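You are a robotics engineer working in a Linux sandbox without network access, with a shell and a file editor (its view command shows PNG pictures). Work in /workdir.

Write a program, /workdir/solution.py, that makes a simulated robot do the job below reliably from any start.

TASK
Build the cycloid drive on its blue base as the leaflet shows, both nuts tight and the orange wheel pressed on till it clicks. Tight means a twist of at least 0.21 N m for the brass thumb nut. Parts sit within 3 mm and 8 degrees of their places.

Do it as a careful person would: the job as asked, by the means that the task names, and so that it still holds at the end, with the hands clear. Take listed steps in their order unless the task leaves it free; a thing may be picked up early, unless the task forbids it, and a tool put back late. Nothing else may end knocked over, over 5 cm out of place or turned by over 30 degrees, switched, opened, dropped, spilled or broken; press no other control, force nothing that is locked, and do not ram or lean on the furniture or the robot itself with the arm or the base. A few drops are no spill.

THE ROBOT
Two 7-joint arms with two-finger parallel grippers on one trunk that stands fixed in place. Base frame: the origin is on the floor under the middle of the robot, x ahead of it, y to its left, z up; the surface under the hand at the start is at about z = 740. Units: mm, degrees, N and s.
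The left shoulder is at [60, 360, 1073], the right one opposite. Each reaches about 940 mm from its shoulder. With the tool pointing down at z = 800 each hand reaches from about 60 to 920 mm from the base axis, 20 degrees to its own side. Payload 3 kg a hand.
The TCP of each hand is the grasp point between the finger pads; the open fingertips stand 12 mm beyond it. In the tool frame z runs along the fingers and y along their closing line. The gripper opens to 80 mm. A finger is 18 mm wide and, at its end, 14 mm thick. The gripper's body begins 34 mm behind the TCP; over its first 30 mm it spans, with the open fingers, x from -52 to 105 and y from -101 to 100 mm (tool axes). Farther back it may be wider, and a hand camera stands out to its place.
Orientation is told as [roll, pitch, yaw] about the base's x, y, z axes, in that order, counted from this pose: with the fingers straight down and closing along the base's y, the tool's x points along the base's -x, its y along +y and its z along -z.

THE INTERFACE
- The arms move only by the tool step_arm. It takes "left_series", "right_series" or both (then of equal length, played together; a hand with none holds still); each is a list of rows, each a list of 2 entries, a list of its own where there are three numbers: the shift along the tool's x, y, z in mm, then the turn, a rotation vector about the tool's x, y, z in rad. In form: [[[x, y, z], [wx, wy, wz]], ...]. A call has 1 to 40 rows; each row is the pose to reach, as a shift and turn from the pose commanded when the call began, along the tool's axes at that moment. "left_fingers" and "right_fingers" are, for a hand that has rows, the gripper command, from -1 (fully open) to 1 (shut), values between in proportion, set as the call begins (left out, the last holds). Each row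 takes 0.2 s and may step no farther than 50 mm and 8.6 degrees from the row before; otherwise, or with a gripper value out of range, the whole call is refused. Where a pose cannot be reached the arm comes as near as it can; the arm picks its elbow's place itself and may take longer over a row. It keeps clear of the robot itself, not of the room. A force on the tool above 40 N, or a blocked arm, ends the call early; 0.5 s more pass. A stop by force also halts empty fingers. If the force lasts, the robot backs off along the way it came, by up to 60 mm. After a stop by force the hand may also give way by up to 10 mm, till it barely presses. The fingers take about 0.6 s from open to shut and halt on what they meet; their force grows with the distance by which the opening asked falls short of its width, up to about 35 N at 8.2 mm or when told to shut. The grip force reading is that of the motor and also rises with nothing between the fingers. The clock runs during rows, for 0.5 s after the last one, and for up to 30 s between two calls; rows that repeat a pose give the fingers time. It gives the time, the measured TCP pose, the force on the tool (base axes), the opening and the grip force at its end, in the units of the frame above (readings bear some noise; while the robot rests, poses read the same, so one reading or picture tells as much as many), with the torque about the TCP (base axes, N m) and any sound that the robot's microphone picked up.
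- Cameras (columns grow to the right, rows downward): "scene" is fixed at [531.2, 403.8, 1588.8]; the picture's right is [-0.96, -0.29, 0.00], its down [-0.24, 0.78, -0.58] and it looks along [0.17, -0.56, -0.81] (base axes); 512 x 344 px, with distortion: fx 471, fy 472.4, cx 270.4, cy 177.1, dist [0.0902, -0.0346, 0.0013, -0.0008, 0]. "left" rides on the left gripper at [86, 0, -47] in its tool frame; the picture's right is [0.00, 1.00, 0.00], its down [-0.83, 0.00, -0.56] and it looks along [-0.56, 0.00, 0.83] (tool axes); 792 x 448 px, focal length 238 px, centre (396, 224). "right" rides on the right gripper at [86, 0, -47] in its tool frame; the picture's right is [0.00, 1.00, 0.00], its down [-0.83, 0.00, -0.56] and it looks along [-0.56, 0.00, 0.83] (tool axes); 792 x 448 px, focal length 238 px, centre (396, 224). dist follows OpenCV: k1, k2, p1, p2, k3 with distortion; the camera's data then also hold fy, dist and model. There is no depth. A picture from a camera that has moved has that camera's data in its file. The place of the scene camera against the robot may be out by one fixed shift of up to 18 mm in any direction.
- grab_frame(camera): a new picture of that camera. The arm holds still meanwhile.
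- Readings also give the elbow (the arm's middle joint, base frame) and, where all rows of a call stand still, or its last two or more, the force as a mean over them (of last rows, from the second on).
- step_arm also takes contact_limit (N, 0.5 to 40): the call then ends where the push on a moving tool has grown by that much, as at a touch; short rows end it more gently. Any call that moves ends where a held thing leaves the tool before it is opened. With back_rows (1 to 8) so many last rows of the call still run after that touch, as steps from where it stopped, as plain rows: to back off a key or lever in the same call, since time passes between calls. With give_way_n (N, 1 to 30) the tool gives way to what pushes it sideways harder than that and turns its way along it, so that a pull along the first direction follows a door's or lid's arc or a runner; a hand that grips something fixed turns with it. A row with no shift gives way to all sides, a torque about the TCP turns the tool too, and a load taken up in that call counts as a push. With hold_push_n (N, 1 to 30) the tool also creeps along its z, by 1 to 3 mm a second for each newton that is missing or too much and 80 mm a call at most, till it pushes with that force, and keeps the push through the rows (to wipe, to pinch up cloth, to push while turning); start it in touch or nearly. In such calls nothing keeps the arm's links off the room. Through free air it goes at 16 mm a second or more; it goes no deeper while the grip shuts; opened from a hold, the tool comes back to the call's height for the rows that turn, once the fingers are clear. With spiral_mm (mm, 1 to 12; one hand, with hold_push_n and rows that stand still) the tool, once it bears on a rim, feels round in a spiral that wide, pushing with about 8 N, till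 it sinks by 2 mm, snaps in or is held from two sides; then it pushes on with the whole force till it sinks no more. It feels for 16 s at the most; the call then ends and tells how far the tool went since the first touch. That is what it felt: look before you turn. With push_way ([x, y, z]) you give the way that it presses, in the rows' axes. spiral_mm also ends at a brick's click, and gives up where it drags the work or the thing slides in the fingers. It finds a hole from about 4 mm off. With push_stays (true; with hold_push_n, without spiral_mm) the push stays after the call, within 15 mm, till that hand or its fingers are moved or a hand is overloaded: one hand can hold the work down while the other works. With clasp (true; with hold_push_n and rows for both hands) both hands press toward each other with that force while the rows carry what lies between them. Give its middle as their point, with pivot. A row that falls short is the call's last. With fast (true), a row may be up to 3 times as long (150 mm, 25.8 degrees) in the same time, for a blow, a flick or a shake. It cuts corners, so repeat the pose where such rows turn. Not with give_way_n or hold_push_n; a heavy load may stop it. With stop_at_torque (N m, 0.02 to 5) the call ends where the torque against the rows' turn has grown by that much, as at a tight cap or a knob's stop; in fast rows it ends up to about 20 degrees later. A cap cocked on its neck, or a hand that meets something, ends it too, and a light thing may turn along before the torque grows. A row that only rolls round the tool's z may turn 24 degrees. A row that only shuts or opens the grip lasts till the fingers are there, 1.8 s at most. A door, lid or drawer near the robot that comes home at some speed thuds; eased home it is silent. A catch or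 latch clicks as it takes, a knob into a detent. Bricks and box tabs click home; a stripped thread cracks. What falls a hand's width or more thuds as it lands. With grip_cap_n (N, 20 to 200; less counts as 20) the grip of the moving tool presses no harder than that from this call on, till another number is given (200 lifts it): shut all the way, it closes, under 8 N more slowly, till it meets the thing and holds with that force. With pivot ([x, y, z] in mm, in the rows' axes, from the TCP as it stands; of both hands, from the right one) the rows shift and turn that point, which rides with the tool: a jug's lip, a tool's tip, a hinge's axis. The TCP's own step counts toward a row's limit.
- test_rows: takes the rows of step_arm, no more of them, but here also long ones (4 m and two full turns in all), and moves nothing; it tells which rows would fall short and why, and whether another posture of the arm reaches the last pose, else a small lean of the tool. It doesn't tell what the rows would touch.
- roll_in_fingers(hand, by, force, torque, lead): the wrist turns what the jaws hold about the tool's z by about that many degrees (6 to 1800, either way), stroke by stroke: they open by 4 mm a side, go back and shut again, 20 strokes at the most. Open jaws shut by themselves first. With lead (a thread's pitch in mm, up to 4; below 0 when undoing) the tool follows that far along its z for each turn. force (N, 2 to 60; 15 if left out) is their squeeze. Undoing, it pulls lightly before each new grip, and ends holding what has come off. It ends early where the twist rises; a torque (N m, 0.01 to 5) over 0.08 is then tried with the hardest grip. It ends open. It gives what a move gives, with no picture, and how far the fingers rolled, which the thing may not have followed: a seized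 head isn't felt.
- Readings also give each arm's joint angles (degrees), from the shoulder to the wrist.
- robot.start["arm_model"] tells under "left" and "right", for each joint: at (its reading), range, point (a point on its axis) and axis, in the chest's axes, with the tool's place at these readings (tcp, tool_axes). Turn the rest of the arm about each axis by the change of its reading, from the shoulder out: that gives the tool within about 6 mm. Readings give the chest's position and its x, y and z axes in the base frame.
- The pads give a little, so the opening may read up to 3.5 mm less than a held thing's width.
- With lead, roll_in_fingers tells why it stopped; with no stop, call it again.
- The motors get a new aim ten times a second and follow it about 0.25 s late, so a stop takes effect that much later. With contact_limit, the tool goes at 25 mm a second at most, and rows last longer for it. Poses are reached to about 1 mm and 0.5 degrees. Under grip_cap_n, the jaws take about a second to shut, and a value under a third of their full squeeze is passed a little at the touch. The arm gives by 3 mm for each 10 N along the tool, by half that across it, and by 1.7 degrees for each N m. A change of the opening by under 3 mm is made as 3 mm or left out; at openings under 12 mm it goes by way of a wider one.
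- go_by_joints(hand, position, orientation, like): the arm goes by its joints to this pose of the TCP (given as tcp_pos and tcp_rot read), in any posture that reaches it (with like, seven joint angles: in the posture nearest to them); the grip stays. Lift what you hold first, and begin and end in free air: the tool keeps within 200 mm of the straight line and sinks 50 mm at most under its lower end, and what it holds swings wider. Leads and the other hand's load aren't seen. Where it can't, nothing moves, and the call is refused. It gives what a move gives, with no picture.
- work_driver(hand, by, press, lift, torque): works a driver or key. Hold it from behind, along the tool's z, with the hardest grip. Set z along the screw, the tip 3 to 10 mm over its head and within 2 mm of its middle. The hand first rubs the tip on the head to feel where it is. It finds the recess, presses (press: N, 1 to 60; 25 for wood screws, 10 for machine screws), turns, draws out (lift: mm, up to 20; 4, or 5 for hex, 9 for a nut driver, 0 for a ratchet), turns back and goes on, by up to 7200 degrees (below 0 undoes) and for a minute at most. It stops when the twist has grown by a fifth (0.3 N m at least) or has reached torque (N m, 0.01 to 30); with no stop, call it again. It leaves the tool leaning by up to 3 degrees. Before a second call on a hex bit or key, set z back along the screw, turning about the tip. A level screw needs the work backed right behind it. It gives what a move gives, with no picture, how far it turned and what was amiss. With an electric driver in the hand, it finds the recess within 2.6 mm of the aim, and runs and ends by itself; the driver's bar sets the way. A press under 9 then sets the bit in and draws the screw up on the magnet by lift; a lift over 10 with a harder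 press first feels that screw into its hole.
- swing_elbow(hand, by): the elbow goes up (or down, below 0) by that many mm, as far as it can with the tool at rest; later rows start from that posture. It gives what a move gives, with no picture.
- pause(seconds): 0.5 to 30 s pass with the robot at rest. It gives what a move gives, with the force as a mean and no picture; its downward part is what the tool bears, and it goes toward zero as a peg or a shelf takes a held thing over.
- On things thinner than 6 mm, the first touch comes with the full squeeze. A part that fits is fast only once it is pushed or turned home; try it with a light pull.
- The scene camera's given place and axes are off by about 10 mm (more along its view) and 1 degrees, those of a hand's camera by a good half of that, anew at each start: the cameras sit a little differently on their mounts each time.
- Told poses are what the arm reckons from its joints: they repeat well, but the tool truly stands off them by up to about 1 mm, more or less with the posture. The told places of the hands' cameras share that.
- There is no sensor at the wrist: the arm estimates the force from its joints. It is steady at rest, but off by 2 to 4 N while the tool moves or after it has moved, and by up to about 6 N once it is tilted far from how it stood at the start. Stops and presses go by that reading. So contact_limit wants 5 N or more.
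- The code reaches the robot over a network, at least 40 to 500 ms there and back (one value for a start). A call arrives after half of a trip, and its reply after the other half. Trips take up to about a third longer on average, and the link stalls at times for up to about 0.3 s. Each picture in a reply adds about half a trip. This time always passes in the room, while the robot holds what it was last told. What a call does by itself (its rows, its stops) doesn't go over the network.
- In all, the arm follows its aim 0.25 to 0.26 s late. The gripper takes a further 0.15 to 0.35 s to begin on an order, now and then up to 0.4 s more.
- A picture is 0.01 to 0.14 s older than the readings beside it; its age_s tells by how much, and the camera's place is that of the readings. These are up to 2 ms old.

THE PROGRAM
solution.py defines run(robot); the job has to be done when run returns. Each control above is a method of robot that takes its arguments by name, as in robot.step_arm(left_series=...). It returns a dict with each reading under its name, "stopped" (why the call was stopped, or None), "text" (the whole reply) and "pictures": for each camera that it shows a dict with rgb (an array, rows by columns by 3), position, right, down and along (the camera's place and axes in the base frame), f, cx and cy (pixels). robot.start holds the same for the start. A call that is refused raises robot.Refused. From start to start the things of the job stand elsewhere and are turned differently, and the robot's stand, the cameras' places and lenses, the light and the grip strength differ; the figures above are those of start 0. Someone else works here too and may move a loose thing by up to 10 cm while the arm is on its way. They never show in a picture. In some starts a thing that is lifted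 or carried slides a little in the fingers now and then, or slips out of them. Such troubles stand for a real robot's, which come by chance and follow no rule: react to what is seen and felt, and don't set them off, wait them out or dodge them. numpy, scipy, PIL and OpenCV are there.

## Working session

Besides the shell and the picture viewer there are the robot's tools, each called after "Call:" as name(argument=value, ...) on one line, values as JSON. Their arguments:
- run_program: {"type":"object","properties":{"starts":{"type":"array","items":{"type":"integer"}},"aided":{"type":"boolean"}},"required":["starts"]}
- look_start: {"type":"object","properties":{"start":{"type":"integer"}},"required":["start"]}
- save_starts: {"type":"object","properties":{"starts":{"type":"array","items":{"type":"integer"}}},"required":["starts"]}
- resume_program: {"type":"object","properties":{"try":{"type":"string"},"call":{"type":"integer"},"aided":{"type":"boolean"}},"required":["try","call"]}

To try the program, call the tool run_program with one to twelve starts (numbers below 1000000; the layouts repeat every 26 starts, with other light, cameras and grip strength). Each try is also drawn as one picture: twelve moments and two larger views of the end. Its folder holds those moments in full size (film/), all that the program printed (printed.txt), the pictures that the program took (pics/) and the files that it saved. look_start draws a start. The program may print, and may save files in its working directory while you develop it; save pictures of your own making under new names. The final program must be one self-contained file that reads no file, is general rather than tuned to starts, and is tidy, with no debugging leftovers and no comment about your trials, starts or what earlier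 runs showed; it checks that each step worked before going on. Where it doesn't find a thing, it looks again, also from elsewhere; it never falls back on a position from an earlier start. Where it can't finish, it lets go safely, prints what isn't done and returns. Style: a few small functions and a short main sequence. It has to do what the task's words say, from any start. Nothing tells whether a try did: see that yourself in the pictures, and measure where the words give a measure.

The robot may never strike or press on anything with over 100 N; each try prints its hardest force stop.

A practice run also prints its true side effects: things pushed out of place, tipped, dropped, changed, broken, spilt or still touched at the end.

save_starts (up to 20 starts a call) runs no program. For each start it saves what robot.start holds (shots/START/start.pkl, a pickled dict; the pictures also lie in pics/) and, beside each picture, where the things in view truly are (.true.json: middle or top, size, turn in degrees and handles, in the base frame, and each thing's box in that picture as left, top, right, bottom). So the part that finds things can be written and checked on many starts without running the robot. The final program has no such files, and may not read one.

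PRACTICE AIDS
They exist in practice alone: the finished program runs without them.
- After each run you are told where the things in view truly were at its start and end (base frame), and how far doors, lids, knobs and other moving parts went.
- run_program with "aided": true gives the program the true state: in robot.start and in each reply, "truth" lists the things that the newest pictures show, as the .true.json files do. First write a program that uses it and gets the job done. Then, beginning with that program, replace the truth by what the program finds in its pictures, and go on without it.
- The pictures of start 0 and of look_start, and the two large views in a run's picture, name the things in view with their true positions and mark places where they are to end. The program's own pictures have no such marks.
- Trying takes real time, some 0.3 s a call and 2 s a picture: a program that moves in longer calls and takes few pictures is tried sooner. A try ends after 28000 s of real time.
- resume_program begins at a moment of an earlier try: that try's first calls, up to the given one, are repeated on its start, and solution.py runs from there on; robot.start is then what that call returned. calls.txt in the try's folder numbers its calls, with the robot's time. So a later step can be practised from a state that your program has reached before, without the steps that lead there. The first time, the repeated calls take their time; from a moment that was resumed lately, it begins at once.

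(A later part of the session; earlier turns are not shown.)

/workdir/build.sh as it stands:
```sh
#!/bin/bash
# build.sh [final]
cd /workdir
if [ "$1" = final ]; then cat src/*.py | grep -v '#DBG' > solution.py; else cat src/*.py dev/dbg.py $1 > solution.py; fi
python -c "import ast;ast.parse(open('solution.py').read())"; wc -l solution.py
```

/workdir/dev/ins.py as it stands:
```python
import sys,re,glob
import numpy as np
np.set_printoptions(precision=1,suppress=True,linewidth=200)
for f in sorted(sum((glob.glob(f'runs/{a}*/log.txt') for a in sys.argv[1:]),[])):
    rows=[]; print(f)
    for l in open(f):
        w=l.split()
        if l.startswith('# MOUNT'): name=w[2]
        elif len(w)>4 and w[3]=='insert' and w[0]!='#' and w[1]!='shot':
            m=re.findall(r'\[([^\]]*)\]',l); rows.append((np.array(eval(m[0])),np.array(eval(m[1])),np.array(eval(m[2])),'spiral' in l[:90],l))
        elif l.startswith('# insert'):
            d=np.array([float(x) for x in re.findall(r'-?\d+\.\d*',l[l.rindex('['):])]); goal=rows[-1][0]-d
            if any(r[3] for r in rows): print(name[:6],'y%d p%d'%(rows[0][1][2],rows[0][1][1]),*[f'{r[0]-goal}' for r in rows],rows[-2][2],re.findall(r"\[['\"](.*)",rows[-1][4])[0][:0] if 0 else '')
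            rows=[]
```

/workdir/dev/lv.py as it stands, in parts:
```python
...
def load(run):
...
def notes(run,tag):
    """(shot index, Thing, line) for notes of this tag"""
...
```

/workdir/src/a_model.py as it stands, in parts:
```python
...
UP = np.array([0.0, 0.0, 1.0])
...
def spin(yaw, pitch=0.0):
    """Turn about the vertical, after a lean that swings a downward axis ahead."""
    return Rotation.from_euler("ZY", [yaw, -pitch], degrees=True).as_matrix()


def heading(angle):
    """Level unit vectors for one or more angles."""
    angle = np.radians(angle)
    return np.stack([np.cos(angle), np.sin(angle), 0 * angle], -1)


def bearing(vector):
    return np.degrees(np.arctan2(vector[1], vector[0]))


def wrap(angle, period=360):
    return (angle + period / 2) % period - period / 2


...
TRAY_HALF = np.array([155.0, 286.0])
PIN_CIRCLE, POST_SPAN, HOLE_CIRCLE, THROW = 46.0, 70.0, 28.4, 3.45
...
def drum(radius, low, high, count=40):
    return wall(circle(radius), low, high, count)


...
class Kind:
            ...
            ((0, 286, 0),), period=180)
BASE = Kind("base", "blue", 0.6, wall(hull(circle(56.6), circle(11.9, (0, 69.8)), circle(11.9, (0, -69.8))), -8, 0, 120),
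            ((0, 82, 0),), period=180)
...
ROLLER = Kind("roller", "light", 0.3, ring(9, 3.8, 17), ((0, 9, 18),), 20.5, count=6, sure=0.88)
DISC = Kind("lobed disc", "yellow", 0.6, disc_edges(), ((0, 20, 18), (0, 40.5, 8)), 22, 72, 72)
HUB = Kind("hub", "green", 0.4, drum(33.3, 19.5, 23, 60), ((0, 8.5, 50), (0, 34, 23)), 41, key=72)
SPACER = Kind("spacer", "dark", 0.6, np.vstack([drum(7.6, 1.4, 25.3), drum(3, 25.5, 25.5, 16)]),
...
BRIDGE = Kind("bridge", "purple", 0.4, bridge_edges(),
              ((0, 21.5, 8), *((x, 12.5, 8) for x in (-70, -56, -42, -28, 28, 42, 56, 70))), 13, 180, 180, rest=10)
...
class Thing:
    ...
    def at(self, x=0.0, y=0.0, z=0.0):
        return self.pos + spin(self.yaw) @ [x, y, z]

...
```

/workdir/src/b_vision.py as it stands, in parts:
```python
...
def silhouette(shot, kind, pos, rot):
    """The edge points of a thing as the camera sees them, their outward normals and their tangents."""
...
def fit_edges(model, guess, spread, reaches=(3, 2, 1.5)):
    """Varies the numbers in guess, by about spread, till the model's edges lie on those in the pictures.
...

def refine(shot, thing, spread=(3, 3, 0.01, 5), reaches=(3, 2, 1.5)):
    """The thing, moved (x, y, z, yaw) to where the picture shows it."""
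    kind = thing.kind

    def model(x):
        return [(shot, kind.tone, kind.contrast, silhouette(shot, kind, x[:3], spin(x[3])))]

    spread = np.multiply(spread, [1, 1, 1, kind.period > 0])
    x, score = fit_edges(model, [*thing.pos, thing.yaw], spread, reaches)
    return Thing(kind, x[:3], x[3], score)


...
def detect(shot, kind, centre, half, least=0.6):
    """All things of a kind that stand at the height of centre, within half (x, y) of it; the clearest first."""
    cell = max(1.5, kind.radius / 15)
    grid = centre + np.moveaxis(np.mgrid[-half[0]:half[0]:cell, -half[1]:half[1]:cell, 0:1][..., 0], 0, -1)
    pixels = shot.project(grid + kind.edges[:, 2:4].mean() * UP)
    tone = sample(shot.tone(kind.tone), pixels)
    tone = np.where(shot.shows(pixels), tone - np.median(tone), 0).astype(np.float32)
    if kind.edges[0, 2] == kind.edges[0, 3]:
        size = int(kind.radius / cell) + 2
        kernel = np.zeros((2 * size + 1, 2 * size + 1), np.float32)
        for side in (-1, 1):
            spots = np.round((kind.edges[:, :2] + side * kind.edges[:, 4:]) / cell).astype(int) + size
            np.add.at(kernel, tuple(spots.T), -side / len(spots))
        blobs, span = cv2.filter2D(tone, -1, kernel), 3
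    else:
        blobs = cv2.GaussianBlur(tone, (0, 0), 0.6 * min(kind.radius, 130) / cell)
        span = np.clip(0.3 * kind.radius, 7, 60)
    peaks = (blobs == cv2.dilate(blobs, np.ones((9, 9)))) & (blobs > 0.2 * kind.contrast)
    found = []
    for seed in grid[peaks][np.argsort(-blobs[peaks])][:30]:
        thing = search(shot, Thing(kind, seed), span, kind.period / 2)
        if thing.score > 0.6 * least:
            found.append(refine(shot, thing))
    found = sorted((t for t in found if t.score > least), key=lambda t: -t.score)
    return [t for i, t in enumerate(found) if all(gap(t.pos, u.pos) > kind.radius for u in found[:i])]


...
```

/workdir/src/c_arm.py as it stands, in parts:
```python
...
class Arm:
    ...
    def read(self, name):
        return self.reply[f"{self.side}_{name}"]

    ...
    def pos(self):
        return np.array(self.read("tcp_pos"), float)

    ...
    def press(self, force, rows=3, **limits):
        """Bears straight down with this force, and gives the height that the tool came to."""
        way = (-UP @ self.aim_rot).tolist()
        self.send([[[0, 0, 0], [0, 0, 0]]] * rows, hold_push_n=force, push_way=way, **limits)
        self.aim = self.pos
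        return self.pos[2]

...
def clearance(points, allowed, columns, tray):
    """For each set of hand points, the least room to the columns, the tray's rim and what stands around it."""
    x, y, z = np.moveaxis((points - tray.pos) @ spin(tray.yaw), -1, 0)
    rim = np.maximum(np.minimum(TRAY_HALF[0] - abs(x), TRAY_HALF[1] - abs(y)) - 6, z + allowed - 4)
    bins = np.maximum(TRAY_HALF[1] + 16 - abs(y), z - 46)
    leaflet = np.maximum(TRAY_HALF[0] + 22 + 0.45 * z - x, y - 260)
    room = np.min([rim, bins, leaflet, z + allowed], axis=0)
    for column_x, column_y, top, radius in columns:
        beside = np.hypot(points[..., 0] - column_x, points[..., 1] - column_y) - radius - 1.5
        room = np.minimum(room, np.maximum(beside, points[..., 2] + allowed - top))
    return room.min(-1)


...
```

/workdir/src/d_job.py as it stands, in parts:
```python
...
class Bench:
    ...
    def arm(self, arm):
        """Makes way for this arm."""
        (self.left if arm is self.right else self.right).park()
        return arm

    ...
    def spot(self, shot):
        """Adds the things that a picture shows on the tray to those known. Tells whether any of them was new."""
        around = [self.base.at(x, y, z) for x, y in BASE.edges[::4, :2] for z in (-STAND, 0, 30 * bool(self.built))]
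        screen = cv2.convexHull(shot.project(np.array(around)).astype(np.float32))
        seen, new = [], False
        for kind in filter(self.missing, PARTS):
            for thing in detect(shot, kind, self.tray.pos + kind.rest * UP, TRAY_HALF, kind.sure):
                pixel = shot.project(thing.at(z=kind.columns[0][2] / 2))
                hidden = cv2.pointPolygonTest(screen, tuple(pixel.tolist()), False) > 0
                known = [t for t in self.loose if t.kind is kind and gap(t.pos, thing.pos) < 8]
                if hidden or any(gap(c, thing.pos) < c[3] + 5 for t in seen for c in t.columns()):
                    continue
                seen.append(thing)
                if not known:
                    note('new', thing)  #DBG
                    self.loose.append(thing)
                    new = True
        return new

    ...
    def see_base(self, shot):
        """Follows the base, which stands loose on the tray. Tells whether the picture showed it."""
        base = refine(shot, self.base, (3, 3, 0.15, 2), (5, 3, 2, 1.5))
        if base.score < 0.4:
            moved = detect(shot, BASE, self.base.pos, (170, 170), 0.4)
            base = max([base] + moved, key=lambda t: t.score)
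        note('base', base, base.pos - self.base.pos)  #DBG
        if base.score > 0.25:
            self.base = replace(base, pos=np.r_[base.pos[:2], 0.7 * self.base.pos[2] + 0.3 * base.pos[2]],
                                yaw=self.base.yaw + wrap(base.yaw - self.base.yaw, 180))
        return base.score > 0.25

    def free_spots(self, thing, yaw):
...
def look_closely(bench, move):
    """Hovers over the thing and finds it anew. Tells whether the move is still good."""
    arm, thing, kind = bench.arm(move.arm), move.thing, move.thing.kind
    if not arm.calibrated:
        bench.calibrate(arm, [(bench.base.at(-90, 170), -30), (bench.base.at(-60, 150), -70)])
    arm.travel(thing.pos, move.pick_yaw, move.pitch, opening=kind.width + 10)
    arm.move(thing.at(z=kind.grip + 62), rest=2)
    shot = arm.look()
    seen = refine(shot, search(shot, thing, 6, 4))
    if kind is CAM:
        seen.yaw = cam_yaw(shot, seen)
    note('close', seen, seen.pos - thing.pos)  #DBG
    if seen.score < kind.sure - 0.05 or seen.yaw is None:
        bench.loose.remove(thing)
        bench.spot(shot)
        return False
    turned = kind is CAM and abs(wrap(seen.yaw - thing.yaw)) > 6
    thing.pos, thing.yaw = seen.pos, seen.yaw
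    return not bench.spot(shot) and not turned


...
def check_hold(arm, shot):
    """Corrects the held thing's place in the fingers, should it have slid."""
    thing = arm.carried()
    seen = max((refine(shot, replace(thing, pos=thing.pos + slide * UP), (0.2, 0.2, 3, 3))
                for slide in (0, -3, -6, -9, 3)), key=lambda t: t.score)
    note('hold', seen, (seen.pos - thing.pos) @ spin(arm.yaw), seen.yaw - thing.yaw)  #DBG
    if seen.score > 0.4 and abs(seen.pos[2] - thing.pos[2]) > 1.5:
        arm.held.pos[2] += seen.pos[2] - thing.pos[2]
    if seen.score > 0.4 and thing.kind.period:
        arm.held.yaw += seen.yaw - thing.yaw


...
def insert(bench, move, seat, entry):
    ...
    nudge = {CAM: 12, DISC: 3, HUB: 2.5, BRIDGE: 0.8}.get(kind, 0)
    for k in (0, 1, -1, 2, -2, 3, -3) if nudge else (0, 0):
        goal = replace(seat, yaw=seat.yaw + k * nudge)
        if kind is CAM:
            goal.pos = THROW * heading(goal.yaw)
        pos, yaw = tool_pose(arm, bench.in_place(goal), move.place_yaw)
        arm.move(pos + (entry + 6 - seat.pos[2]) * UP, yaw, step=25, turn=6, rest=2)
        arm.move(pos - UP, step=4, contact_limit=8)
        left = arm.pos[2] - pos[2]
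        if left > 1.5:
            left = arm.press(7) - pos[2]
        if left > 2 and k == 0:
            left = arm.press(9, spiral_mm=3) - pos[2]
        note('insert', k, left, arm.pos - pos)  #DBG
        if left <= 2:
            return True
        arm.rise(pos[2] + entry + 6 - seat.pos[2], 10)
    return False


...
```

```bash
cd /workdir && cat dev/t18.py dev/t22.py dev/t27.py dev/t28.py; grep -n -A14 "MOUNT roller" runs/016_start0/log.txt | head -60 | cut -c1-230
```

```text
exec(open('/workdir/dev/lv.py').read())
import collections
cal=pickle.load(open('dev/cal12.pkl','rb'))
R=collections.defaultdict(list); FP=collections.defaultdict(list); tt=collections.Counter()
for s in STARTS:
    m,bp,by,ml=cal[s]; T=truth(s); y0=round((bp[1]+1)/25)*25; off=bp-[790,y0,796]
    for n in ('sv0','sv2'):
        v=old(f'runs/007_start{s}/{n}',m)
        for k in PARTS:
            t0=time.time(); F=detect(v,k,np.array([735,y0,bp[2]-50+k.rest]),TRAY_HALF,0.35); tt[k.name]+=time.time()-t0
            TT=[t for t in T if t.kind is k]
            for f in F:
                c=[t for t in TT if gap(t.pos+off,f.pos)<6]
                if not c: FP[k.name].append((round(f.score,2),s,n,f.pos[:2].round()-[0,y0]))
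            for t in TT:
                if (t.pos[1]-y0>-70 if n=='sv2' else t.pos[1]-y0<=50):
                    c=[f for f in F if gap(t.pos+off,f.pos)<6]
                    if c: R[k.name].append([c[0].score,*(c[0].pos-t.pos-off)[:2],wrap(c[0].yaw-t.yaw,k.period or 1e-9)])
                    else: print('miss',s,n,k.name,t.pos-[0,y0,0])
for k in PARTS:
    if not R[k.name]: print(k.name,sorted(FP[k.name],key=lambda x:-x[0])); continue
    r=np.array(R[k.name]); print(k.name,len(r),'score',np.sort(r[:,0])[:3],round(r[:,0].mean(),2),'err',r[:,1:].mean(0),r[:,1:].std(0),'t',round(tt[k.name]/24,2)); print('    FP',sorted(FP[k.name],key=lambda x:-x[0])[:3])
exec(open('/workdir/dev/lv.py').read()); exec(open('/workdir/src/d_job.py').read())
import sys,os; V=int(os.environ.get('V',0))
note=lambda *a:None
cal=pickle.load(open('dev/cal12.pkl','rb'))
class Rb: pass
for L in map(int,sys.argv[1:]):
    r=Rb(); r.start=pickle.load(open(f'shots/{L}/start.pkl','rb')); b=Bench(r); T=truth(L)
    y0=[t for t in T if t.kind is BRIDGE][0].pos[1]
    T=[t for t in T if t.kind in (DISC,HUB,TOP_BEARING,WHEEL)]
    for k,ps in ((ROLLER,[(x,y) for x in (793,845) for y in (136,188,240)]),(CAM,[(735,136)]),(SPACER,[(735,188),(735,240)]),(CAM_BEARING,[(635,235)]),(NUT,[(630,175),(670,125)]),(BRIDGE,[(640,0)])):
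        T+=[Thing(k,np.array([x,y0+y,746.+k.rest]),90.*(k is BRIDGE)) for x,y in ps]
    T.insert(0,Thing(WHEEL,np.array([635.,y0-257,746.]))) if L==0 else None
    b.loose=T; b.base=Thing(BASE,np.array([789.2,y0-1,796.])); b.tray=Thing(TRAY,np.array([734.2,y0-1,746.])); b.rests=replace(T[-1],pos=T[-1].pos-8*UP)
    out=[]; t0=time.time()
    def mount(bench,kind,place,entry,yaw=0.,stop=None,fasten=None):
        seat=Thing(kind,np.array(place,float),yaw); br=seat if stop is None else replace(seat,pos=np.r_[seat.pos[:2],stop])
        if not any(t.kind is kind for t in b.loose): out.append(f'{kind.name[:3]}:?'); b.built.append(seat); return seat
        for _ in range(3):
            goal=b.in_place(br); m=b.plan(kind,goal)
            if not m: out.append(f'{kind.name}:NONE'+str([(t.pos[:2]-[0,y0]).tolist() for t in b.loose if t.kind is kind])); globals().update(LB=(b,goal,list(b.loose),list(b.built))); break
            out.append(f"{kind.name[:3] if m.goal is goal else '>'+m.arm.side[0]}({m.pitch}|{m.cost:.0f})" if V==0 else f"{kind.name[:3] if m.goal is goal else '>'+m.arm.side[0]}({m.pitch},{m.pick_yaw:.0f},{m.place_yaw:.0f}|{m.cost:.0f})"+('' if m.goal is goal else str((m.goal.pos[:2]-[0,y0]).round().tolist()))); b.loose.remove(m.thing); m.arm.yaw=m.place_yaw
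            if m.goal is goal: break
            b.loose.append(m.goal)
        b.built.append(seat); return seat
    b.prepare=lambda:None; build(b); print(L,y0,round(time.time()-t0),' '.join(out))
if V==2:
    b,goal,b.loose,b.built=LB; t=[t for t in b.loose if t.kind is goal.kind][0]; cols=b.columns(t)
    for arm in (b.right,b.left):
        print(arm.side,[(p,round(float(pose_costs(arm,t,YAWS,p,cols,b.tray).min()),1)) for p in range(-44,45,4)])
    print(pose_costs(b.right,goal,YAWS,0,cols,b.tray).min())
exec(open('/workdir/dev/lv.py').read())
ims=[]
for run in ('016_start3','016_start8','016_start12','016_start0'):
    L=load(run)
    for i,t,l in notes(run,'close'):
        if 0.3<t.score<0.8 and len(ims)<7: ims.append(overlay(L[i],t,int(50+t.kind.radius*4)))
L=load('016_start4')
for i in (49,52,54):
    v=L[i]; t=refine(v,search(v,Thing(HUB,np.array([805,-424,745.5])),6,0)); ims.append(overlay(v,t,150))
for run in ('016_start3','016_start12'):
    L=load(run)
    for i,t,l in [n for n in notes(run,'base') if n[1].score<0.32][-5:]: ims.append(overlay(L[i],t,260))
montage(ims,5)
exec(open('/workdir/dev/lv.py').read())
import sys
INV={v.name:k for k,v in NAMES.items()}
RUNS={'016_start0':-125,'016_start1':-75,'016_start3':-175,'016_start8':-275,'016_start12':-175,'016_start4':-175}
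# mean bias of close looks in the tool's heading, against truth + frame offset
import collections; B=collections.defaultdict(list); use=collections.defaultdict(list)
for run,y0 in RUNS.items():
    L=load(run); bs=[n[1].pos for n in notes(run,'base')[:4]]; off=np.mean(bs,0)-[790,y0,796]
    for i,t,l in notes(run,'close'):
        v=L[i]
        tr=[x for x in v.truth or [] if x['name']==INV[t.kind.name] and gap(x['centre'],t.pos)<5]
        if tr and t.score>.6 and v.d['side']=='right' and abs(v.rot[2,2])>.98:
            h=-v.rot[:,0]; h[2]=0; h/=np.linalg.norm(h); d=t.pos-tr[0]['centre']-off; B[t.kind.name].append([d@h,d[:2]@[-h[1],h[0]]])
    for i,d in enumerate(L.S):
        if d['tag'] in('survey','look_closely') and d['side']=='right':
            v=L[i]
            for x in v.truth or []:
                if x['name']=='output hub' and x['centre'][2]<780:
                    t=Thing(HUB,np.r_[x['centre'][:2],746]+off)
                    if refine(v,t).score>.85 and gap(t.pos,v.pos)<160: use['hub'].append((v,t))
for k,b in B.items(): print(k,len(b),np.mean(b,0),np.std(b,0))
def model(x):
    k=replace(HUB,edges=drum(x[0],x[1],x[2],60)); return [(v,k.tone,k.contrast,silhouette(v,k,t.pos,np.eye(3))) for v,t in use['hub']]
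print(len(use['hub']),fit_edges(model,[33.3,19.5,23],[1,2,2]))
for x in L[5].truth: print(x['name'],x['centre'],x['size'])
L=load('016_start12')
for x in L[62].truth: print(x['name'],x['centre'],x.get('size')) if 'cloth' in x['name'] else 0
79:# MOUNT roller [46.  0.  0.]
80-# plan right <roller [792.9    9.81 745.1 ] 0.0 s1.00> [ 836.37 -126.75  794.98] 16 48.00 0.00 18.03
81-44 69.4 r travel 3 {'fast': 1, 'fingers': 0.3} [792.2, 9.8, 901.6] [-0.2, -15.8, 48.1] F [0.4, 1.9, 0.2] Tz -0.03 o 28.2 0.0 
82-45 70.8 r look_closely 4  [792.6, 9.4, 827.4] [-0.2, -15.9, 48.0] F [-0.6, -0.6, -0.1] Tz -0.08 o 28.2 0.2 
83-46 shot 13 look_closely 
84-# close <roller [792.66   8.99 745.1 ] 0.0 s1.00> [-0.23 -0.82  0.  ]
85-47 73.5 r pick 4  [792.5, 9.0, 782.5] [-0.2, -15.9, 48.0] F [0.4, 1.2, -1.1] Tz 0.09 o 28.2 0.0 
86-48 75.1 r pick 5 {'contact': 9} [792.7, 9.0, 767.4] [-0.2, -15.9, 48.0] F [0.6, 0.6, 0.9] Tz 0.09 o 28.2 0.1 
87-49 76.3 r take 1 {'fingers': 1.0} [792.7, 9.0, 767.4] [-0.2, -15.9, 48.0] F [0.7, 0.6, 0.7] Tz 0.08 o 16.7 35.4 
88-50 77.9 r rise 5  [792.3, 8.7, 901.7] [-0.1, -15.8, 48.0] F [0.2, 0.2, -0.1] Tz -0.04 o 16.7 34.8 
89-51 79.9 r travel 7 {'fast': 1} [836.3, -127.1, 901.9] [0.1, -16.1, 0.2] F [0.6, -0.4, 0.0] Tz 0.17 o 16.7 34.6 
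90-52 shot 14 insert ('TRUE', 'roller', [(array([0.73, 1.1 , 1.4 ]), [18.0, 17.0, 18.0], -138.0)], np.float64(-47.8))
91-# hold <roller [ 836.23 -127.28  881.82] -47.8 s0.50> [-0.03 -0.18  2.22] 0.00
92-# base <base [ 790.23 -126.67  795.06] 0.1 s0.62> [-0.14  0.1   0.08]
93-53 81.8 r insert 5  [836.3, -126.7, 837.0] [0.1, -16.1, -0.2] F [0.0, 0.1, -0.8] Tz -0.01 o 16.7 35.2 
--
103:# MOUNT roller [23.   39.84  0.  ]
104-# plan left <roller [792.88  61.84 745.1 ] 0.0 s0.98> [722.65  23.19 745.1 ] -4 -162.00 -60.00 11.81
105-60 102.1 r travel 8 {'fast': 1} [497.3, -429.0, 988.6] [0.0, -0.8, -0.3] F [0.9, 0.0, -0.5] Tz -0.06 o 26.4 0.1 
106-61 104.9 l travel 11 {'fast': 1, 'fingers': -1.0} [700.0, 43.0, 902.0] [-0.1, 0.0, -29.9] F [0.4, -1.5, 0.6] Tz 0.15 o 80.0 0.1 
107-62 shot 16 calibrate 
108-63 106.8 l travel 5 {'fast': 1, 'fingers': -1.0} [730.8, 23.2, 901.9] [-0.1, 0.2, -70.0] F [-0.1, -1.7, -1.5] Tz 0.18 o 80.0 0.0 
109-64 shot 17 calibrate 
110-# mount left [-4.92 -5.3  -7.65 -0.06  0.58 -0.07  0.14] <base [ 788.16 -127.51  795.06] -1.0 s0.69>
111-65 111.1 l travel 5 {'fast': 1, 'fingers': 0.3} [792.8, 61.5, 902.7] [0.1, 4.2, -162.7] F [0.2, -2.4, -2.2] Tz 0.13 o 28.2 0.2 
112-66 112.5 l look_closely 4  [793.0, 61.4, 827.6] [0.1, 4.1, -162.2] F [0.0, -0.7, -0.9] Tz 0.1 o 28.2 0.1 
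113-67 shot 18 look_closely 
114-# close <roller [793.33  62.77 745.1 ] 0.0 s0.99> [0.45 0.93 0.  ]
115-68 114.9 l pick 4  [793.7, 62.7, 782.3] [0.1, 4.1, -162.2] F [1.8, -2.2, 1.5] Tz 0.14 o 28.2 0.0 
116-69 116.5 l pick 5 {'contact': 9} [793.3, 63.1, 766.2] [0.1, 4.1, -162.2] F [0.8, -0.2, 0.0] Tz 0.1 o 28.2 0.1 
117-70 117.7 l take 1 {'fingers': 1.0} [793.3, 63.1, 766.1] [0.1, 4.1, -161.7] F [0.5, 0.1, -1.5] Tz 0.05 o 16.4 35.0 
--
146:# MOUNT roller [ 23.   -39.84  -0.  ]
147-# plan left <roller [845.64   9.77 745.1 ] 0.0 s1.00> [738.85  -8.71 745.1 ] -36 -222.00 -180.00 48.95
148-92 153.7 r travel 8 {'fast': 1} [500.2, -428.4, 991.9] [0.0, 0.2, 0.0] F [0.8, -0.9, 0.1] Tz 0.06 o 26.0 0.0 
149-93 157.5 l travel 12 {'fast': 1, 'fingers': 0.3} [845.3, 9.8, 901.8] [-0.2, 35.9, 138.1] F [1.9, 0.9, -0.5] Tz 0.08 o 26.4 0.1 
150-94 158.9 l look_closely 4  [845.1, 10.4, 828.2] [-0.2, 35.9, 138.1] F [2.1, -0.2, 0.4] Tz 0.18 o 26.4 0.1 
151-95 shot 22 look_closely 
152-# close <roller [845.03  10.27 745.1 ] 0.0 s1.00> [-0.61  0.5   0.  ]
153-96 161.2 l pick 4  [845.0, 10.3, 784.2] [-0.2, 35.9, 138.1] F [2.6, 1.6, -1.6] Tz 0.16 o 26.4 0.2 
154-97 162.8 l pick 5 {'contact': 9} [845.2, 9.9, 769.0] [-0.2, 35.9, 138.1] F [-0.6, -0.7, 0.5] Tz 0.32 o 26.4 0.2 
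155-98 164.0 l take 1 {'fingers': 1.0} [845.2, 10.0, 769.0] [-0.2, 35.9, 137.6] F [0.5, 0.6, -0.5] Tz 0.23 o 17.1 35.3 
156-99 165.6 l rise 5  [845.2, 10.5, 902.4] [0.2, 35.9, 138.0] F [0.6, -1.2, 0.5] Tz 0.22 o 17.1 34.8 
157-100 167.1 l travel 4 {'fast': 1} [739.8, -8.0, 902.3] [0.3, 36.0, 179.9] F [0.2, -1.0, -1.2] Tz 0.16 o 17.1 35.1 
158-101 168.7 l set_down 4  [739.4, -8.8, 783.9] [0.2, 36.1, 179.9] F [0.8, -0.6, -0.9] Tz 0.2 o 17.1 35.1 
159-102 170.1 l set_down 4 {'contact': 6} [739.3, -8.7, 768.2] [0.2, 36.1, 179.9] F [1.2, -1.3, 1.1] Tz 0.27 o 17.1 35.0 
160-103 171.6 l release 1 {'fingers': 0.35} [739.3, -8.7, 768.2] [0.2, 36.1, 179.9] F [1.3, -1.2, 1.4] Tz 0.27 o 26.0 0.0 
--
184:# MOUNT roller [-23.    39.84   0.  ]
185-# plan left <roller [792.92 114.25 745.1 ] 0.0 s1.00> [690.36  71.   745.1 ] 0 0.00 0.00 0.00
186-120 199.5 r travel 7 {'fast': 1} [501.0, -430.1, 992.4] [-0.2, 0.2, 0.1] F [1.8, 0.6, -0.1] Tz -0.05 o 26.0 0.1 
187-121 202.5 l travel 8 {'fast': 1, 'fingers': 0.3} [793.6, 115.5, 901.9] [-0.2, 0.2, 0.1] F [0.4, -0.2, -1.0] Tz 0.08 o 28.8 0.1 
188-122 204.7 l look_closely 4  [793.6, 114.7, 827.4] [-0.2, 0.2, 0.1] F [1.4, -1.3, -2.2] Tz 0.13 o 28.8 0.1 
189-123 shot 26 look_closely 
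190-# close <roller [792.54 114.35 745.1 ] 0.0 s1.00> [-0.38  0.11  0.  ]
191-124 206.6 l pick 4  [792.7, 114.1, 780.9] [-0.1, -0.1, 0.0] F [0.4, -1.3, 1.3] Tz 0.14 o 28.8 0.0 
192-125 208.2 l pick 5 {'contact': 9} [793.0, 114.2, 765.6] [-0.1, -0.1, 0.0] F [0.2, -0.3, 0.5] Tz 0.12 o 28.8 0.0 
193-126 209.4 l take 1 {'fingers': 1.0} [793.1, 114.2, 765.5] [-0.1, -0.1, 0.0] F [-0.4, -0.6, 0.6] Tz 0.12 o 17.1 34.8 
194-127 211.0 l rise 5  [792.6, 114.9, 901.3] [-0.1, 0.0, 0.1] F [1.4, 0.1, -1.9] Tz 0.15 o 17.1 35.4 
195-128 212.4 l travel 4  [691.4, 71.6, 901.5] [0.0, -0.1, 0.1] F [0.8, -0.1, -0.9] Tz 0.26 o 17.1 34.7 
```

```bash
cd /workdir && cat > dev/t29.py <<'EOF'
exec(open('/workdir/dev/lv.py').read())
import collections,sys
def fit(shot,base,riders,contrast):
    def model(x):
        b=Thing(BASE,x[:3],x[3])
        return [(shot,BASE.tone,contrast,silhouette(shot,BASE,b.pos,spin(b.yaw)))]+[(shot,t.kind.tone,t.kind.contrast,silhouette(shot,t.kind,b.at(*t.pos),spin(b.yaw+t.yaw))) for t in riders]
    x,s=fit_edges(model,[*base.pos,base.yaw],(3,3,.15,2),(5,3,2,1.5)); return Thing(BASE,x[:3],x[3],s)
R=collections.defaultdict(list); rng=np.random.default_rng(0)
for run in sys.argv[1:]:
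    L=load(run); N=notes(run,'base'); seated=notes(run,'seated')
    def tb(v):
        c=[x for x in v.truth or [] if 'base' in x['name']]
        return c and c[0]
    off=np.mean([n[1].pos[:2]-tb(L[n[0]])['centre'][:2] for n in N[:6] if tb(L[n[0]])],0); z=np.mean([n[1].pos[2] for n in N[:6]])
    for i,t,l in N:
        v=L[i]; T=tb(v)
        if not T: continue
        built=[s[1].kind for s in seated if s[0]<i and s[1].score>.45]
        nr=min(sum(k is ROLLER for k in built),6)
        riders=[Thing(ROLLER,PIN_CIRCLE*heading(a)) for a in (0,60,-60,120,-120,180)[:nr]]
        br=[Thing(BRIDGE,np.array([0,0,25.5]),90)]*(BRIDGE in built)
        stage='bridge' if br else 'hub' if HUB in built else 'early'
        true=np.r_[T['centre'][:2]+off,z]
        g=Thing(BASE,true+[*rng.normal(0,1.5,2),0],t.yaw+rng.normal(0,1))
        for name,rd,c in (('old',[],.6),('c4',[],.4),('roll',riders,.4),('all',riders+br,.4),('br',br,.4)):
            b=fit(v,g,rd,c); R[stage,name].append([b.score,*(b.pos-true)[:2],wrap(b.yaw-T['yaw'],90)])
for k,r in sorted(R.items()):
    r=np.array(r); print(k,len(r),'score',np.sort(r[:,0])[:3],r[:,0].mean().round(2),'mean',r[:,1:].mean(0),'std',r[:,1:].std(0),'max',abs(r[:,1:]).max(0))
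EOF
python dev/t29.py 016_start0 016_start1 016_start3 016_start8 016_start12
```

```text
numpy/_core/fromnumeric.py:3860: RuntimeWarning: Mean of empty slice.
  return _methods._mean(a, axis=axis, dtype=dtype,
numpy/_core/_methods.py:144: RuntimeWarning: invalid value encountered in scalar divide
  ret = ret.dtype.type(ret / rcount)
Traceback (most recent call last):
  File "/workdir/dev/t29.py", line 26, in <module>
    b=fit(v,g,rd,c); R[stage,name].append([b.score,*(b.pos-true)[:2],wrap(b.yaw-T['yaw'],90)])
  File "/workdir/dev/t29.py", line 7, in fit
    x,s=fit_edges(model,[*base.pos,base.yaw],(3,3,.15,2),(5,3,2,1.5)); return Thing(BASE,x[:3],x[3],s)
        ~~~~~~~~~^^^^^^^^^^^^^^^^^^^^^^^^^^^^^^^^^^^^^^^^^^^^^^^^^^^^
  File "<string>", line 265, in fit_edges
ValueError: Residuals are not finite in the initial point.
```

```bash
cd /workdir && python - <<'EOF'
exec(open('/workdir/dev/lv.py').read())
L=load('016_start0')
for i in (6,8,60): print([(x['name'],x['centre'],x['yaw']) for x in L.S[i]['truth']])
print(L.S[8]['truth'][0])
EOF
```

```text
[('ring roller', [845.0, 115.0, 755.0], -90.0), ('ring roller', [845.0, 63.0, 755.0], -90.0), ('ring roller', [845.0, 11.0, 755.0], -90.0), ('ring roller', [793.0, 115.0, 755.0], -90.0), ('ring roller', [793.0, 63.0, 755.0], -90.0), ('ring roller', [793.0, 11.0, 755.0], -90.0), ('bridge spacer', [735.0, 115.0, 759.0], -90.0), ('bridge spacer', [735.0, 63.0, 759.0], -90.0), ('eccentric cam', [735.0, 11.0, 755.0], -90.0), ('cam bearing', [635.0, 110.0, 754.0], 180.0), ('lobed disc', [841.0, -285.0, 755.0], -63.0), ('output hub', [734.0, -258.0, 771.0], 2.0), ('bearing bridge', [640.0, -125.0, 760.0], -90.0), ('top bearing', [600.0, -241.0, 751.0], 93.0), ('brass thumb nut', [630.0, 50.0, 753.0], 180.0), ('brass thumb nut',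 [670.0, 0.0, 753.0], 180.0)]
[('ring roller', [845.0, 115.0, 755.0], -90.0), ('ring roller', [845.0, 63.0, 755.0], -90.0), ('ring roller', [845.0, 11.0, 755.0], -90.0), ('ring roller', [793.0, 115.0, 755.0], -90.0), ('ring roller', [793.0, 63.0, 755.0], -90.0), ('ring roller', [793.0, 11.0, 755.0], -90.0), ('bridge spacer', [735.0, 115.0, 759.0], -90.0), ('bridge spacer', [735.0, 63.0, 759.0], -90.0), ('eccentric cam', [794.0, -125.0, 897.0], -90.0), ('cam bearing', [635.0, 110.0, 754.0], 180.0), ('lobed disc', [841.0, -285.0, 755.0], -63.0), ('output hub', [734.0, -258.0, 771.0], 2.0), ('bearing bridge', [640.0, -125.0, 760.0], -90.0), ('top bearing', [600.0, -241.0, 751.0], 93.0), ('brass thumb nut', [630.0, 50.0, 753.0], 180.0), ('brass thumb nut', [670.0, 0.0, 753.0], 180.0)]
[('ring roller', [739.0, -126.0, 805.0], 105.0), ('ring roller', [763.0, -166.0, 805.0], -48.0), ('ring roller', [809.0, -165.0, 805.0], -44.0), ('ring roller', [763.0, -86.0, 805.0], -60.0), ('ring roller', [809.0, -86.0, 805.0], 19.0), ('ring roller', [832.0, -126.0, 805.0], -141.0), ('bridge spacer', [786.0, -195.0, 809.0], -59.0), ('bridge spacer', [785.0, -56.0, 809.0], -30.0), ('eccentric cam', [789.0, -125.0, 805.0], -89.0), ('cam bearing', [789.0, -125.0, 804.0], -119.0), ('lobed disc', [787.0, -125.0, 805.0], -90.0), ('output hub', [786.0, -126.0, 823.0], -19.0), ('bearing bridge', [786.0, -126.0, 825.0], -89.0), ('top bearing', [608.0, -195.0, 751.0], -135.0), ('brass thumb nut', [630.0, 50.0, 753.0], 180.0), ('brass thumb nut', [670.0, 0.0, 753.0], 180.0)]
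{'name': 'ring roller', 'centre': [845.0, 115.0, 755.0], 'size': [18.0, 17.0, 18.0], 'yaw': -90.0, 'tilt': 0, 'foot_top_z': [746.0, 764.0]}
```

```bash
cd /workdir && python - <<'EOF'
import re
s=open('dev/t29.py').read()
a=s.index('    def tb(v):'); b=s.index("    for i,t,l in N:")
s=s[:a]+'''    def tb(v):
        c=np.array([x['centre'] for x in v.truth or [] if x['name']=='ring roller' and 800<x['centre'][2]<810])
        if len(c)<6: return None
        m=c.mean(0); return dict(centre=m,yaw=np.mean([wrap(bearing(p-m),60) for p in c]))
    z=np.mean([n[1].pos[2] for n in N[:6]]); off=np.mean([n[1].pos[:2]-tb(L[n[0]])['centre'][:2] for n in [n for n in N if tb(L[n[0]])][:4]],0)
'''+s[b:]
open('dev/t29.py','w').write(s)
EOF
python dev/t29.py 016_start0 016_start1 016_start3 016_start8 016_start12
```

```text
('bridge', 'all') 39 score [0.47 0.48 0.48] 0.6 mean [ 0.22 -0.04 -0.04] std [0.33 0.31 0.28] max [0.96 0.82 0.73]
('bridge', 'br') 39 score [0.46 0.47 0.48] 0.58 mean [ 0.32 -0.08 -0.09] std [0.34 0.3  0.46] max [1.2  0.77 1.06]
('bridge', 'c4') 39 score [0.34 0.36 0.37] 0.49 mean [ 0.23 -0.07  0.14] std [0.39 0.53 0.51] max [1.16 2.48 2.83]
('bridge', 'old') 39 score [0.22 0.23 0.25] 0.38 mean [0.17 0.01 0.14] std [0.5  0.59 0.49] max [1.85 2.48 2.68]
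('bridge', 'roll') 39 score [0.45 0.48 0.48] 0.58 mean [ 0.18 -0.04 -0.  ] std [0.31 0.35 0.21] max [0.84 0.91 0.49]
('early', 'all') 25 score [0.55 0.56 0.57] 0.77 mean [-0.17  0.1   0.  ] std [0.16 0.24 0.21] max [0.51 0.54 0.46]
('early', 'br') 25 score [0.55 0.56 0.58] 0.69 mean [ 0.1  -0.08 -0.08] std [0.25 0.24 0.29] max [0.59 0.76 0.62]
('early', 'c4') 25 score [0.55 0.56 0.58] 0.69 mean [ 0.1  -0.08 -0.08] std [0.25 0.24 0.29] max [0.59 0.76 0.62]
('early', 'old') 25 score [0.42 0.43 0.48] 0.54 mean [ 0.07 -0.02 -0.05] std [0.18 0.21 0.24] max [0.54 0.61 0.56]
('early', 'roll') 25 score [0.55 0.56 0.57] 0.77 mean [-0.17  0.1   0.  ] std [0.16 0.24 0.21] max [0.51 0.54 0.46]
('hub', 'all') 31 score [0.42 0.42 0.43] 0.58 mean [-0.14  0.1  -0.01] std [0.22 0.31 0.33] max [0.64 0.98 0.86]
('hub', 'br') 31 score [0.34 0.36 0.38] 0.47 mean [-0.05 -0.04 -0.  ] std [0.23 0.29 0.55] max [0.5  0.68 1.23]
('hub', 'c4') 31 score [0.34 0.36 0.38] 0.47 mean [-0.05 -0.04 -0.  ] std [0.23 0.29 0.55] max [0.5  0.68 1.23]
('hub', 'old') 31 score [0.25 0.27 0.3 ] 0.36 mean [-0.05 -0.03 -0.  ] std [0.22 0.27 0.6 ] max [0.47 0.65 1.27]
('hub', 'roll') 31 score [0.42 0.42 0.43] 0.58 mean [-0.14  0.1  -0.01] std [0.22 0.31 0.33] max [0.64 0.98 0.86]
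```

```bash
cd /workdir && python dev/ins.py 016_start0 016_start3 016_start8 | cut -c1-200; grep -n -A22 "MOUNT hub" runs/016_start3/log.txt | cut -c1-330 | tail -14
```

```text
runs/016_start0/log.txt
roller y0 p-16 [ 0.  -0.1 21.9] [ 0.5 -0.  14.3] [-0.3 -0.   4.9] [-3.4 -2.   1.5] [-1.7 -0.8 -0.2] 
roller y-5 p0 [ 0.4 -0.  22.4] [ 0.  -0.2 12.4] [ 0.5 -0.2 12.1] [-3.3  0.2 -1.1] [-5.4 -1.3  7.5] 
roller y0 p0 [-0.2  0.6 22. ] [-0.3  0.4 12.2] [-0.7  0.1  2.5] [-0.9  0.6 -1.3] [-0.4 -1.6  0.1] 
hub y14 p0 [ 0.2  0.1 23.5] [ 0.3 -0.2  2.7] [ 0.3 -0.2  2.5] [-0.6  0.3 -0.2] [-4.1 -2.   8.4] 
spacer y77 p-7 [ 0.   0.2 48.6] [-0.2  0.  38.1] [-0.2  0.2 28.4] [-1.4 -0.9 -0.6] [-0.4 -1.4 -0.2] 
wheel y0 p0 [ 0.8 -0.1 16.8] [0.5 0.3 7.9] [0.1 0.5 7.6] [-0.1  0.3 -0. ] [-0.5 -0.5  6.1] 
runs/016_start3/log.txt
cam y-11 p0 [-0.5  0.1 28.9] [ 0.3  0.1 21.7] [ 0.3  0.2 17. ] [-0.7 -0.1 -0.4] [ 1.  -1.5  1.1] 
roller y0 p-7 [-0.1 -0.  21.9] [ 0.2 -0.  11.4] [-0.   0.2  6.8] [-1.1 -0.2 -0.4] [ 0.4 -2.   1.6] 
roller y96 p-16 [-0.4 -0.2 22.1] [ 0.1 -0.5 12.4] [ 0.2 -0.3  3.5] [-0.7 -0.8 -0.4] [-0.2 -2.3  0.4] 
roller y-6 p0 [-0.3 -0.1 21.9] [-0.5 -0.2 11.5] [-0.4 -0.2  8.2] [-2.5 -0.8 -1.3] [-1.9 -1.7  1.2] 
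roller y6 p0 [-0.3  0.1 21.6] [-0.6 -0.1 13. ] [-0.5 -0.2 12.9] [-1.3 -0.3 -0.8] [-2.2 -2.7  6.1] 
roller y0 p0 [ 0.2 -0.5 21.8] [ 0.7  0.4 14. ] [-0.6  0.1  5.4] [-0.9  0.2  0.6] [-0.6 -1.8  1.5] 
hub y-13 p0 [-0.1 -0.4 23.2] [-0.   0.1  2.9] [-0.2  0.2  2.7] [-0.8  0.3 -0.2] [-1.5 -3.1  6.5] 
wheel y0 p7 [-0.6 -0.3 15.7] [0.2 0.1 7.9] [0.6 0.  7.8] [0.1 0.1 0.1] [-0.2 -2.4  6. ] 
runs/016_start8/log.txt
roller y0 p0 [-0.1  0.1 21.6] [ 0.1  0.1 11.8] [-0.2  0.1  3.4] [-1.  0.  0.] [-1.3 -1.6  0.2] 
roller y78 p-8 [ 0.5 -0.3 21.8] [ 0.  -0.5 13.1] [ 0.3 -0.5  3.8] [-1.2 -1.3  0.1] [-1.2 -0.8  0. ] 
hub y-35 p0 [ 0.  -0.4 23.2] [0.  0.9 2.4] [0.  0.8 2.2] [-2.5  0.5 -0.1] [-4.4  3.3  6.7] 
spacer y-77 p0 [ 0.1  0.1 49.6] [ 0.2  0.2 37.9] [ 0.2  0.4 28.8] [-1.8  0.2 -0.2] [-1.4  1.  -1.5] 
bridge y-67 p0 [ 0.3 -0.2 32.8] [ 0.4 -0.2  7. ] [ 0.7 -0.2  6.9] [-0.3  0.5 -0.4] [-3.9 -0.6  7.3] 
321-217 shot 41 survey 
322-# new <bridge [ 640.2  -175.01  755.92] -89.8 s0.92>
323-# new <hub [ 640.2  -318.22  745.92] 0.0 s1.00>
324-# new <wheel [ 620.52 -416.48  745.92] 0.0 s0.85>
325-# new <top bearing [ 762.22 -299.75  745.92] 0.0 s0.97>
326-# new <nut [669.85 -49.8  745.92] 0.0 s0.95>
327-218 421.6 r travel 8 {'fast': 1, 'fingers': -1.0} [678.3, -18.8, 901.6] [-0.2, 0.0, 0.0] F [1.2, -1.9, 1.1] Tz -0.03 o 80.0 0.1 
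328-219 shot 42 survey 
329-# new <nut [630.67   0.19 745.92] 0.0 s0.96>
330-# new <spacer [734.97  65.2  745.92] 0.0 s1.00>
331-# new <spacer [735.08  13.19 745.92] 0.0 s1.00>
332-# plan right <hub [ 640.2  -318.22  745.92] 0.0 s1.00> [ 789.39 -174.81  797.97] 0 36.00 0.09 1.44
333-220 425.0 r travel 6 {'fast': 1, 'fingers': 0.32} [639.5, -317.4, 902.0] [0.2, -0.4, 36.3] F [0.5, -0.2, 0.0] Tz -0.26 o 27.3 0.0 
334-221 426.7 r look_closely 4  [640.2, -317.9, 848.3] [0.1, -0.2, 36.0] F [0.7, -1.4, 1.2] Tz -0.12 o 27.3 0.1 
```

```bash
cd /workdir && python - <<'EOF'
def sub(f,a,b):
    s=open(f).read(); assert s.count(a)==1,(f,a,s.count(a)); open(f,'w').write(s.replace(a,b))
A,B,C,D=('src/'+n for n in ('a_model.py','b_vision.py','c_arm.py','d_job.py'))
sub(A,'Kind("base", "blue", 0.6,','Kind("base", "blue", 0.4,')
sub(A,'drum(33.3, 19.5, 23, 60)','drum(33.7, 18.5, 21.2, 60)')
sub(B,'''def refine(shot, thing, spread=(3, 3, 0.01, 5), reaches=(3, 2, 1.5)):
    """The thing, moved (x, y, z, yaw) to where the picture shows it."""
    kind = thing.kind

    def model(x):
        return [(shot, kind.tone, kind.contrast, silhouette(shot, kind, x[:3], spin(x[3])))]
''','''def refine(shot, thing, spread=(3, 3, 0.01, 5), reaches=(3, 2, 1.5), riders=()):
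    """The thing, moved (x, y, z, yaw) to where the picture shows it and the riders, given in its own axes."""
    kind = thing.kind

    def model(x):
        rot = spin(x[3])
        return [(shot, t.kind.tone, t.kind.contrast, silhouette(shot, t.kind, x[:3] + rot @ t.pos, rot))
                for t in (Thing(kind, np.zeros(3)), *riders)]
''')
sub(B,'span = np.clip(0.3 * kind.radius, 7, 60)','span = np.clip(0.5 * kind.radius, 7, 60)')
sub(C,'''- 6, z + allowed - 4)
    bins = np.maximum(TRAY_HALF[1] + 16 - abs(y), z - 46)''','''- 6, z - 6)
    bins = np.maximum(TRAY_HALF[1] + 16 - abs(y), z - np.where(y > 0, 46, 36))''')
sub(D,'kind.rest * UP, TRAY_HALF, kind.sure)','kind.rest * UP, TRAY_HALF + 20, kind.sure)')
sub(D,'''        base = refine(shot, self.base, (3, 3, 0.15, 2), (5, 3, 2, 1.5))
        if base.score < 0.4:
            moved = detect(shot, BASE, self.base.pos, (170, 170), 0.4)
            base = max([base] + moved, key=lambda t: t.score)
''','''        rollers = [t for t in self.built if t.kind is ROLLER]
        base = refine(shot, self.base, (3, 3, 0.15, 2), (5, 3, 2, 1.5), rollers)
        if base.score < 0.42:
            moved = [replace(t, yaw=base.yaw + wrap(t.yaw - base.yaw, 180))
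                     for t in detect(shot, BASE, self.base.pos, (170, 170), 0.3)]
            base = max([base] + [refine(shot, t, riders=rollers) for t in moved], key=lambda t: t.score)
''')
sub(D,'''        if base.score > 0.25:
            self.base = replace(base, pos=np.r_[base.pos[:2], 0.7 * self.base.pos[2] + 0.3 * base.pos[2]],
                                yaw=self.base.yaw + wrap(base.yaw - self.base.yaw, 180))
        return base.score > 0.25
''','''        if base.score > 0.33:
            self.base = replace(base, pos=np.r_[base.pos[:2], 0.7 * self.base.pos[2] + 0.3 * base.pos[2]])
        return base.score > 0.33
''')
sub(D,'if seen.score < kind.sure - 0.05 or','if seen.score < kind.sure - 0.25 or')
sub(D,'''    if seen.score > 0.4 and abs(seen.pos[2] - thing.pos[2]) > 1.5:''','''    if seen.score > 0.4 and seen.pos[2] < thing.pos[2] - 1.5:''')
sub(D,'for slide in (0, -3, -6, -9, 3))','for slide in (0, -3, -6, -9))')
sub(D,'''        left = arm.pos[2] - pos[2]
        if left > 1.5:
            left = arm.press(7) - pos[2]
''','''        left, before = arm.pos[2] - pos[2], np.inf
        while 1.5 < left < before - 1:
            left, before = arm.press(8, rows=4) - pos[2], left
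''')
EOF
cat > dev/t30.py <<'EOF'
exec(open('/workdir/dev/lv.py').read())
L=load('016_start4')
for i,d in enumerate(L.S):
    if d['tag']=='survey' and i>30:
        v=L[i]; print(i,d['pos'],[(t.pos,round(t.score,2)) for t in detect(v,HUB,np.array([735,-175,745.5]),TRAY_HALF+20,.6)])
EOF
python dev/t30.py; python dev/t18.py; ./build.sh
```

```text
49 [ 678.  -257.6  901.7] [(array([ 804.75, -424.06,  745.5 ]), np.float32(0.73))]
50 [679.7  63.6 901.6] []
51 [623.3 -96.8 902.1] [(array([ 804.13, -422.93,  745.5 ]), np.float32(0.76))]
52 [ 793.3 -248.2  901. ] []
53 [753.2  46.7 902.1] []
54 [ 793.4 -247.4  901.9] [(array([ 804.98, -424.27,  745.5 ]), np.float32(0.89))]
55 [752.3  46.2 902.1] []
56 [ 678.6 -257.6  902.1] [(array([ 804.79, -424.48,  745.5 ]), np.float32(0.71))]
57 [678.9  63.1 901.5] []
58 [624.  -97.  901.8] [(array([ 805.12, -423.39,  745.5 ]), np.float32(0.78))]
59 [ 793.4 -246.3  902.7] []
60 [752.4  46.1 901.7] []
61 [ 793.1 -248.   900.9] [(array([ 805.2 , -424.33,  745.5 ]), np.float32(0.9))]
62 [752.5  45.2 903. ] []
bridge 24 score [0.71 0.77 0.78] 0.87 err [ 0.44  0.5  -0.06] [0.33 0.5  0.12] t 0.11
    FP []
lobed disc 12 score [0.92 0.93 0.94] 0.95 err [ 0.19  1.35 -0.04] [1.58 1.48 0.37] t 0.15
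    FP []
hub 12 score [0.92 0.97 0.97] 0.99 err [-0.36  0.42 -0.  ] [0.2  0.33 0.  ] t 0.03
    FP []
wheel [(np.float32(0.96), 8, 'sv0', array([ 634., -207.])), (np.float32(0.95), 24, 'sv0', array([ 647., -230.])), (np.float32(0.94), 1, 'sv0', array([ 632., -231.])), (np.float32(0.93), 5, 'sv0', array([ 634., -210.])), (np.float32(0.91), 4, 'sv0', array([ 685., -239.])), (np.float32(0.89), 0, 'sv0', array([ 633., -258.])), (np.float32(0.89), 10, 'sv0', array([ 629., -220.])), (np.float32(0.89), 23, 'sv0', array([ 629., -221.])), (np.float32(0.86), 6, 'sv0', array([ 629., -220.])), (np.float32(0.85), 17, 'sv0', array([ 632., -245.])), (np.float32(0.84), 3, 'sv0', array([ 619., -242.])), (np.float32(0.8), 12, 'sv0', array([ 611., -233.]))]
top bearing 14 score [0.94 0.95 0.97] 0.99 err [ 0.2   0.48 -0.  ] [0.19 0.38 0.  ] t 0.11
    FP [(np.float32(0.43), 0, 'sv2', array([ 770., -208.])), (np.float32(0.43), 6, 'sv2', array([ 847., -125.])), (np.float32(0.43), 23, 'sv2', array([ 706., -214.]))]
cam 12 score [0.96 0.96 0.96] 0.97 err [ 0.27 -0.3  -0.  ] [0.25 0.58 0.  ] t 0.05
    FP [(np.float32(0.5), 0, 'sv0', array([ 601., -119.])), (np.float32(0.47), 1, 'sv0', array([ 693., -112.])), (np.float32(0.44), 10, 'sv0', array([ 698., -103.]))]
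nut 24 score [0.86 0.87 0.89] 0.94 err [ 0.66 -0.02  0.  ] [0.55 0.66 0.  ] t 0.1
    FP [(np.float32(0.73), 4, 'sv2', array([ 806., -149.])), (np.float32(0.71), 0, 'sv0', array([ 858., -165.])), (np.float32(0.69), 23, 'sv0', array([ 834., -176.]))]
cam bearing 12 score [0.92 0.99 1.  ] 0.99 err [ 0.74 -0.36  0.  ] [0.5  0.91 0.  ] t 0.16
    FP [(np.float32(0.48), 23, 'sv2', array([ 778., -156.])), (np.float32(0.46), 6, 'sv2', array([641.,  -1.])), (np.float32(0.44), 8, 'sv2', array([641.,  -2.]))]
roller 72 score [0.9  0.97 0.98] 1.0 err [-0.28 -0.64 -0.  ] [0.32 0.72 0.  ] t 0.75
    FP [(np.float32(0.72), 1, 'sv2', array([ 837., -140.])), (np.float32(0.71), 5, 'sv2', array([ 820., -100.])), (np.float32(0.71), 8, 'sv2', array([ 839., -181.]))]
spacer 24 score [1. 1. 1.] 1.0 err [-0.11 -0.72 -0.  ] [0.28 0.8  0.  ] t 0.28
    FP [(np.float32(0.52), 5, 'sv0', array([ 623., -141.])), (np.float32(0.46), 6, 'sv0', array([ 742., -142.])), (np.float32(0.44), 4, 'sv2', array([631., 235.]))]
1076 solution.py
```

```bash
cd /workdir && sed -i 's/((0, 8.5, 50), (0, 34, 23)), 41, key=72)/((0, 8.5, 50), (0, 34, 23)), 41, key=72, sure=0.65)/' src/a_model.py && ./build.sh
```

```text
1076 solution.py
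```

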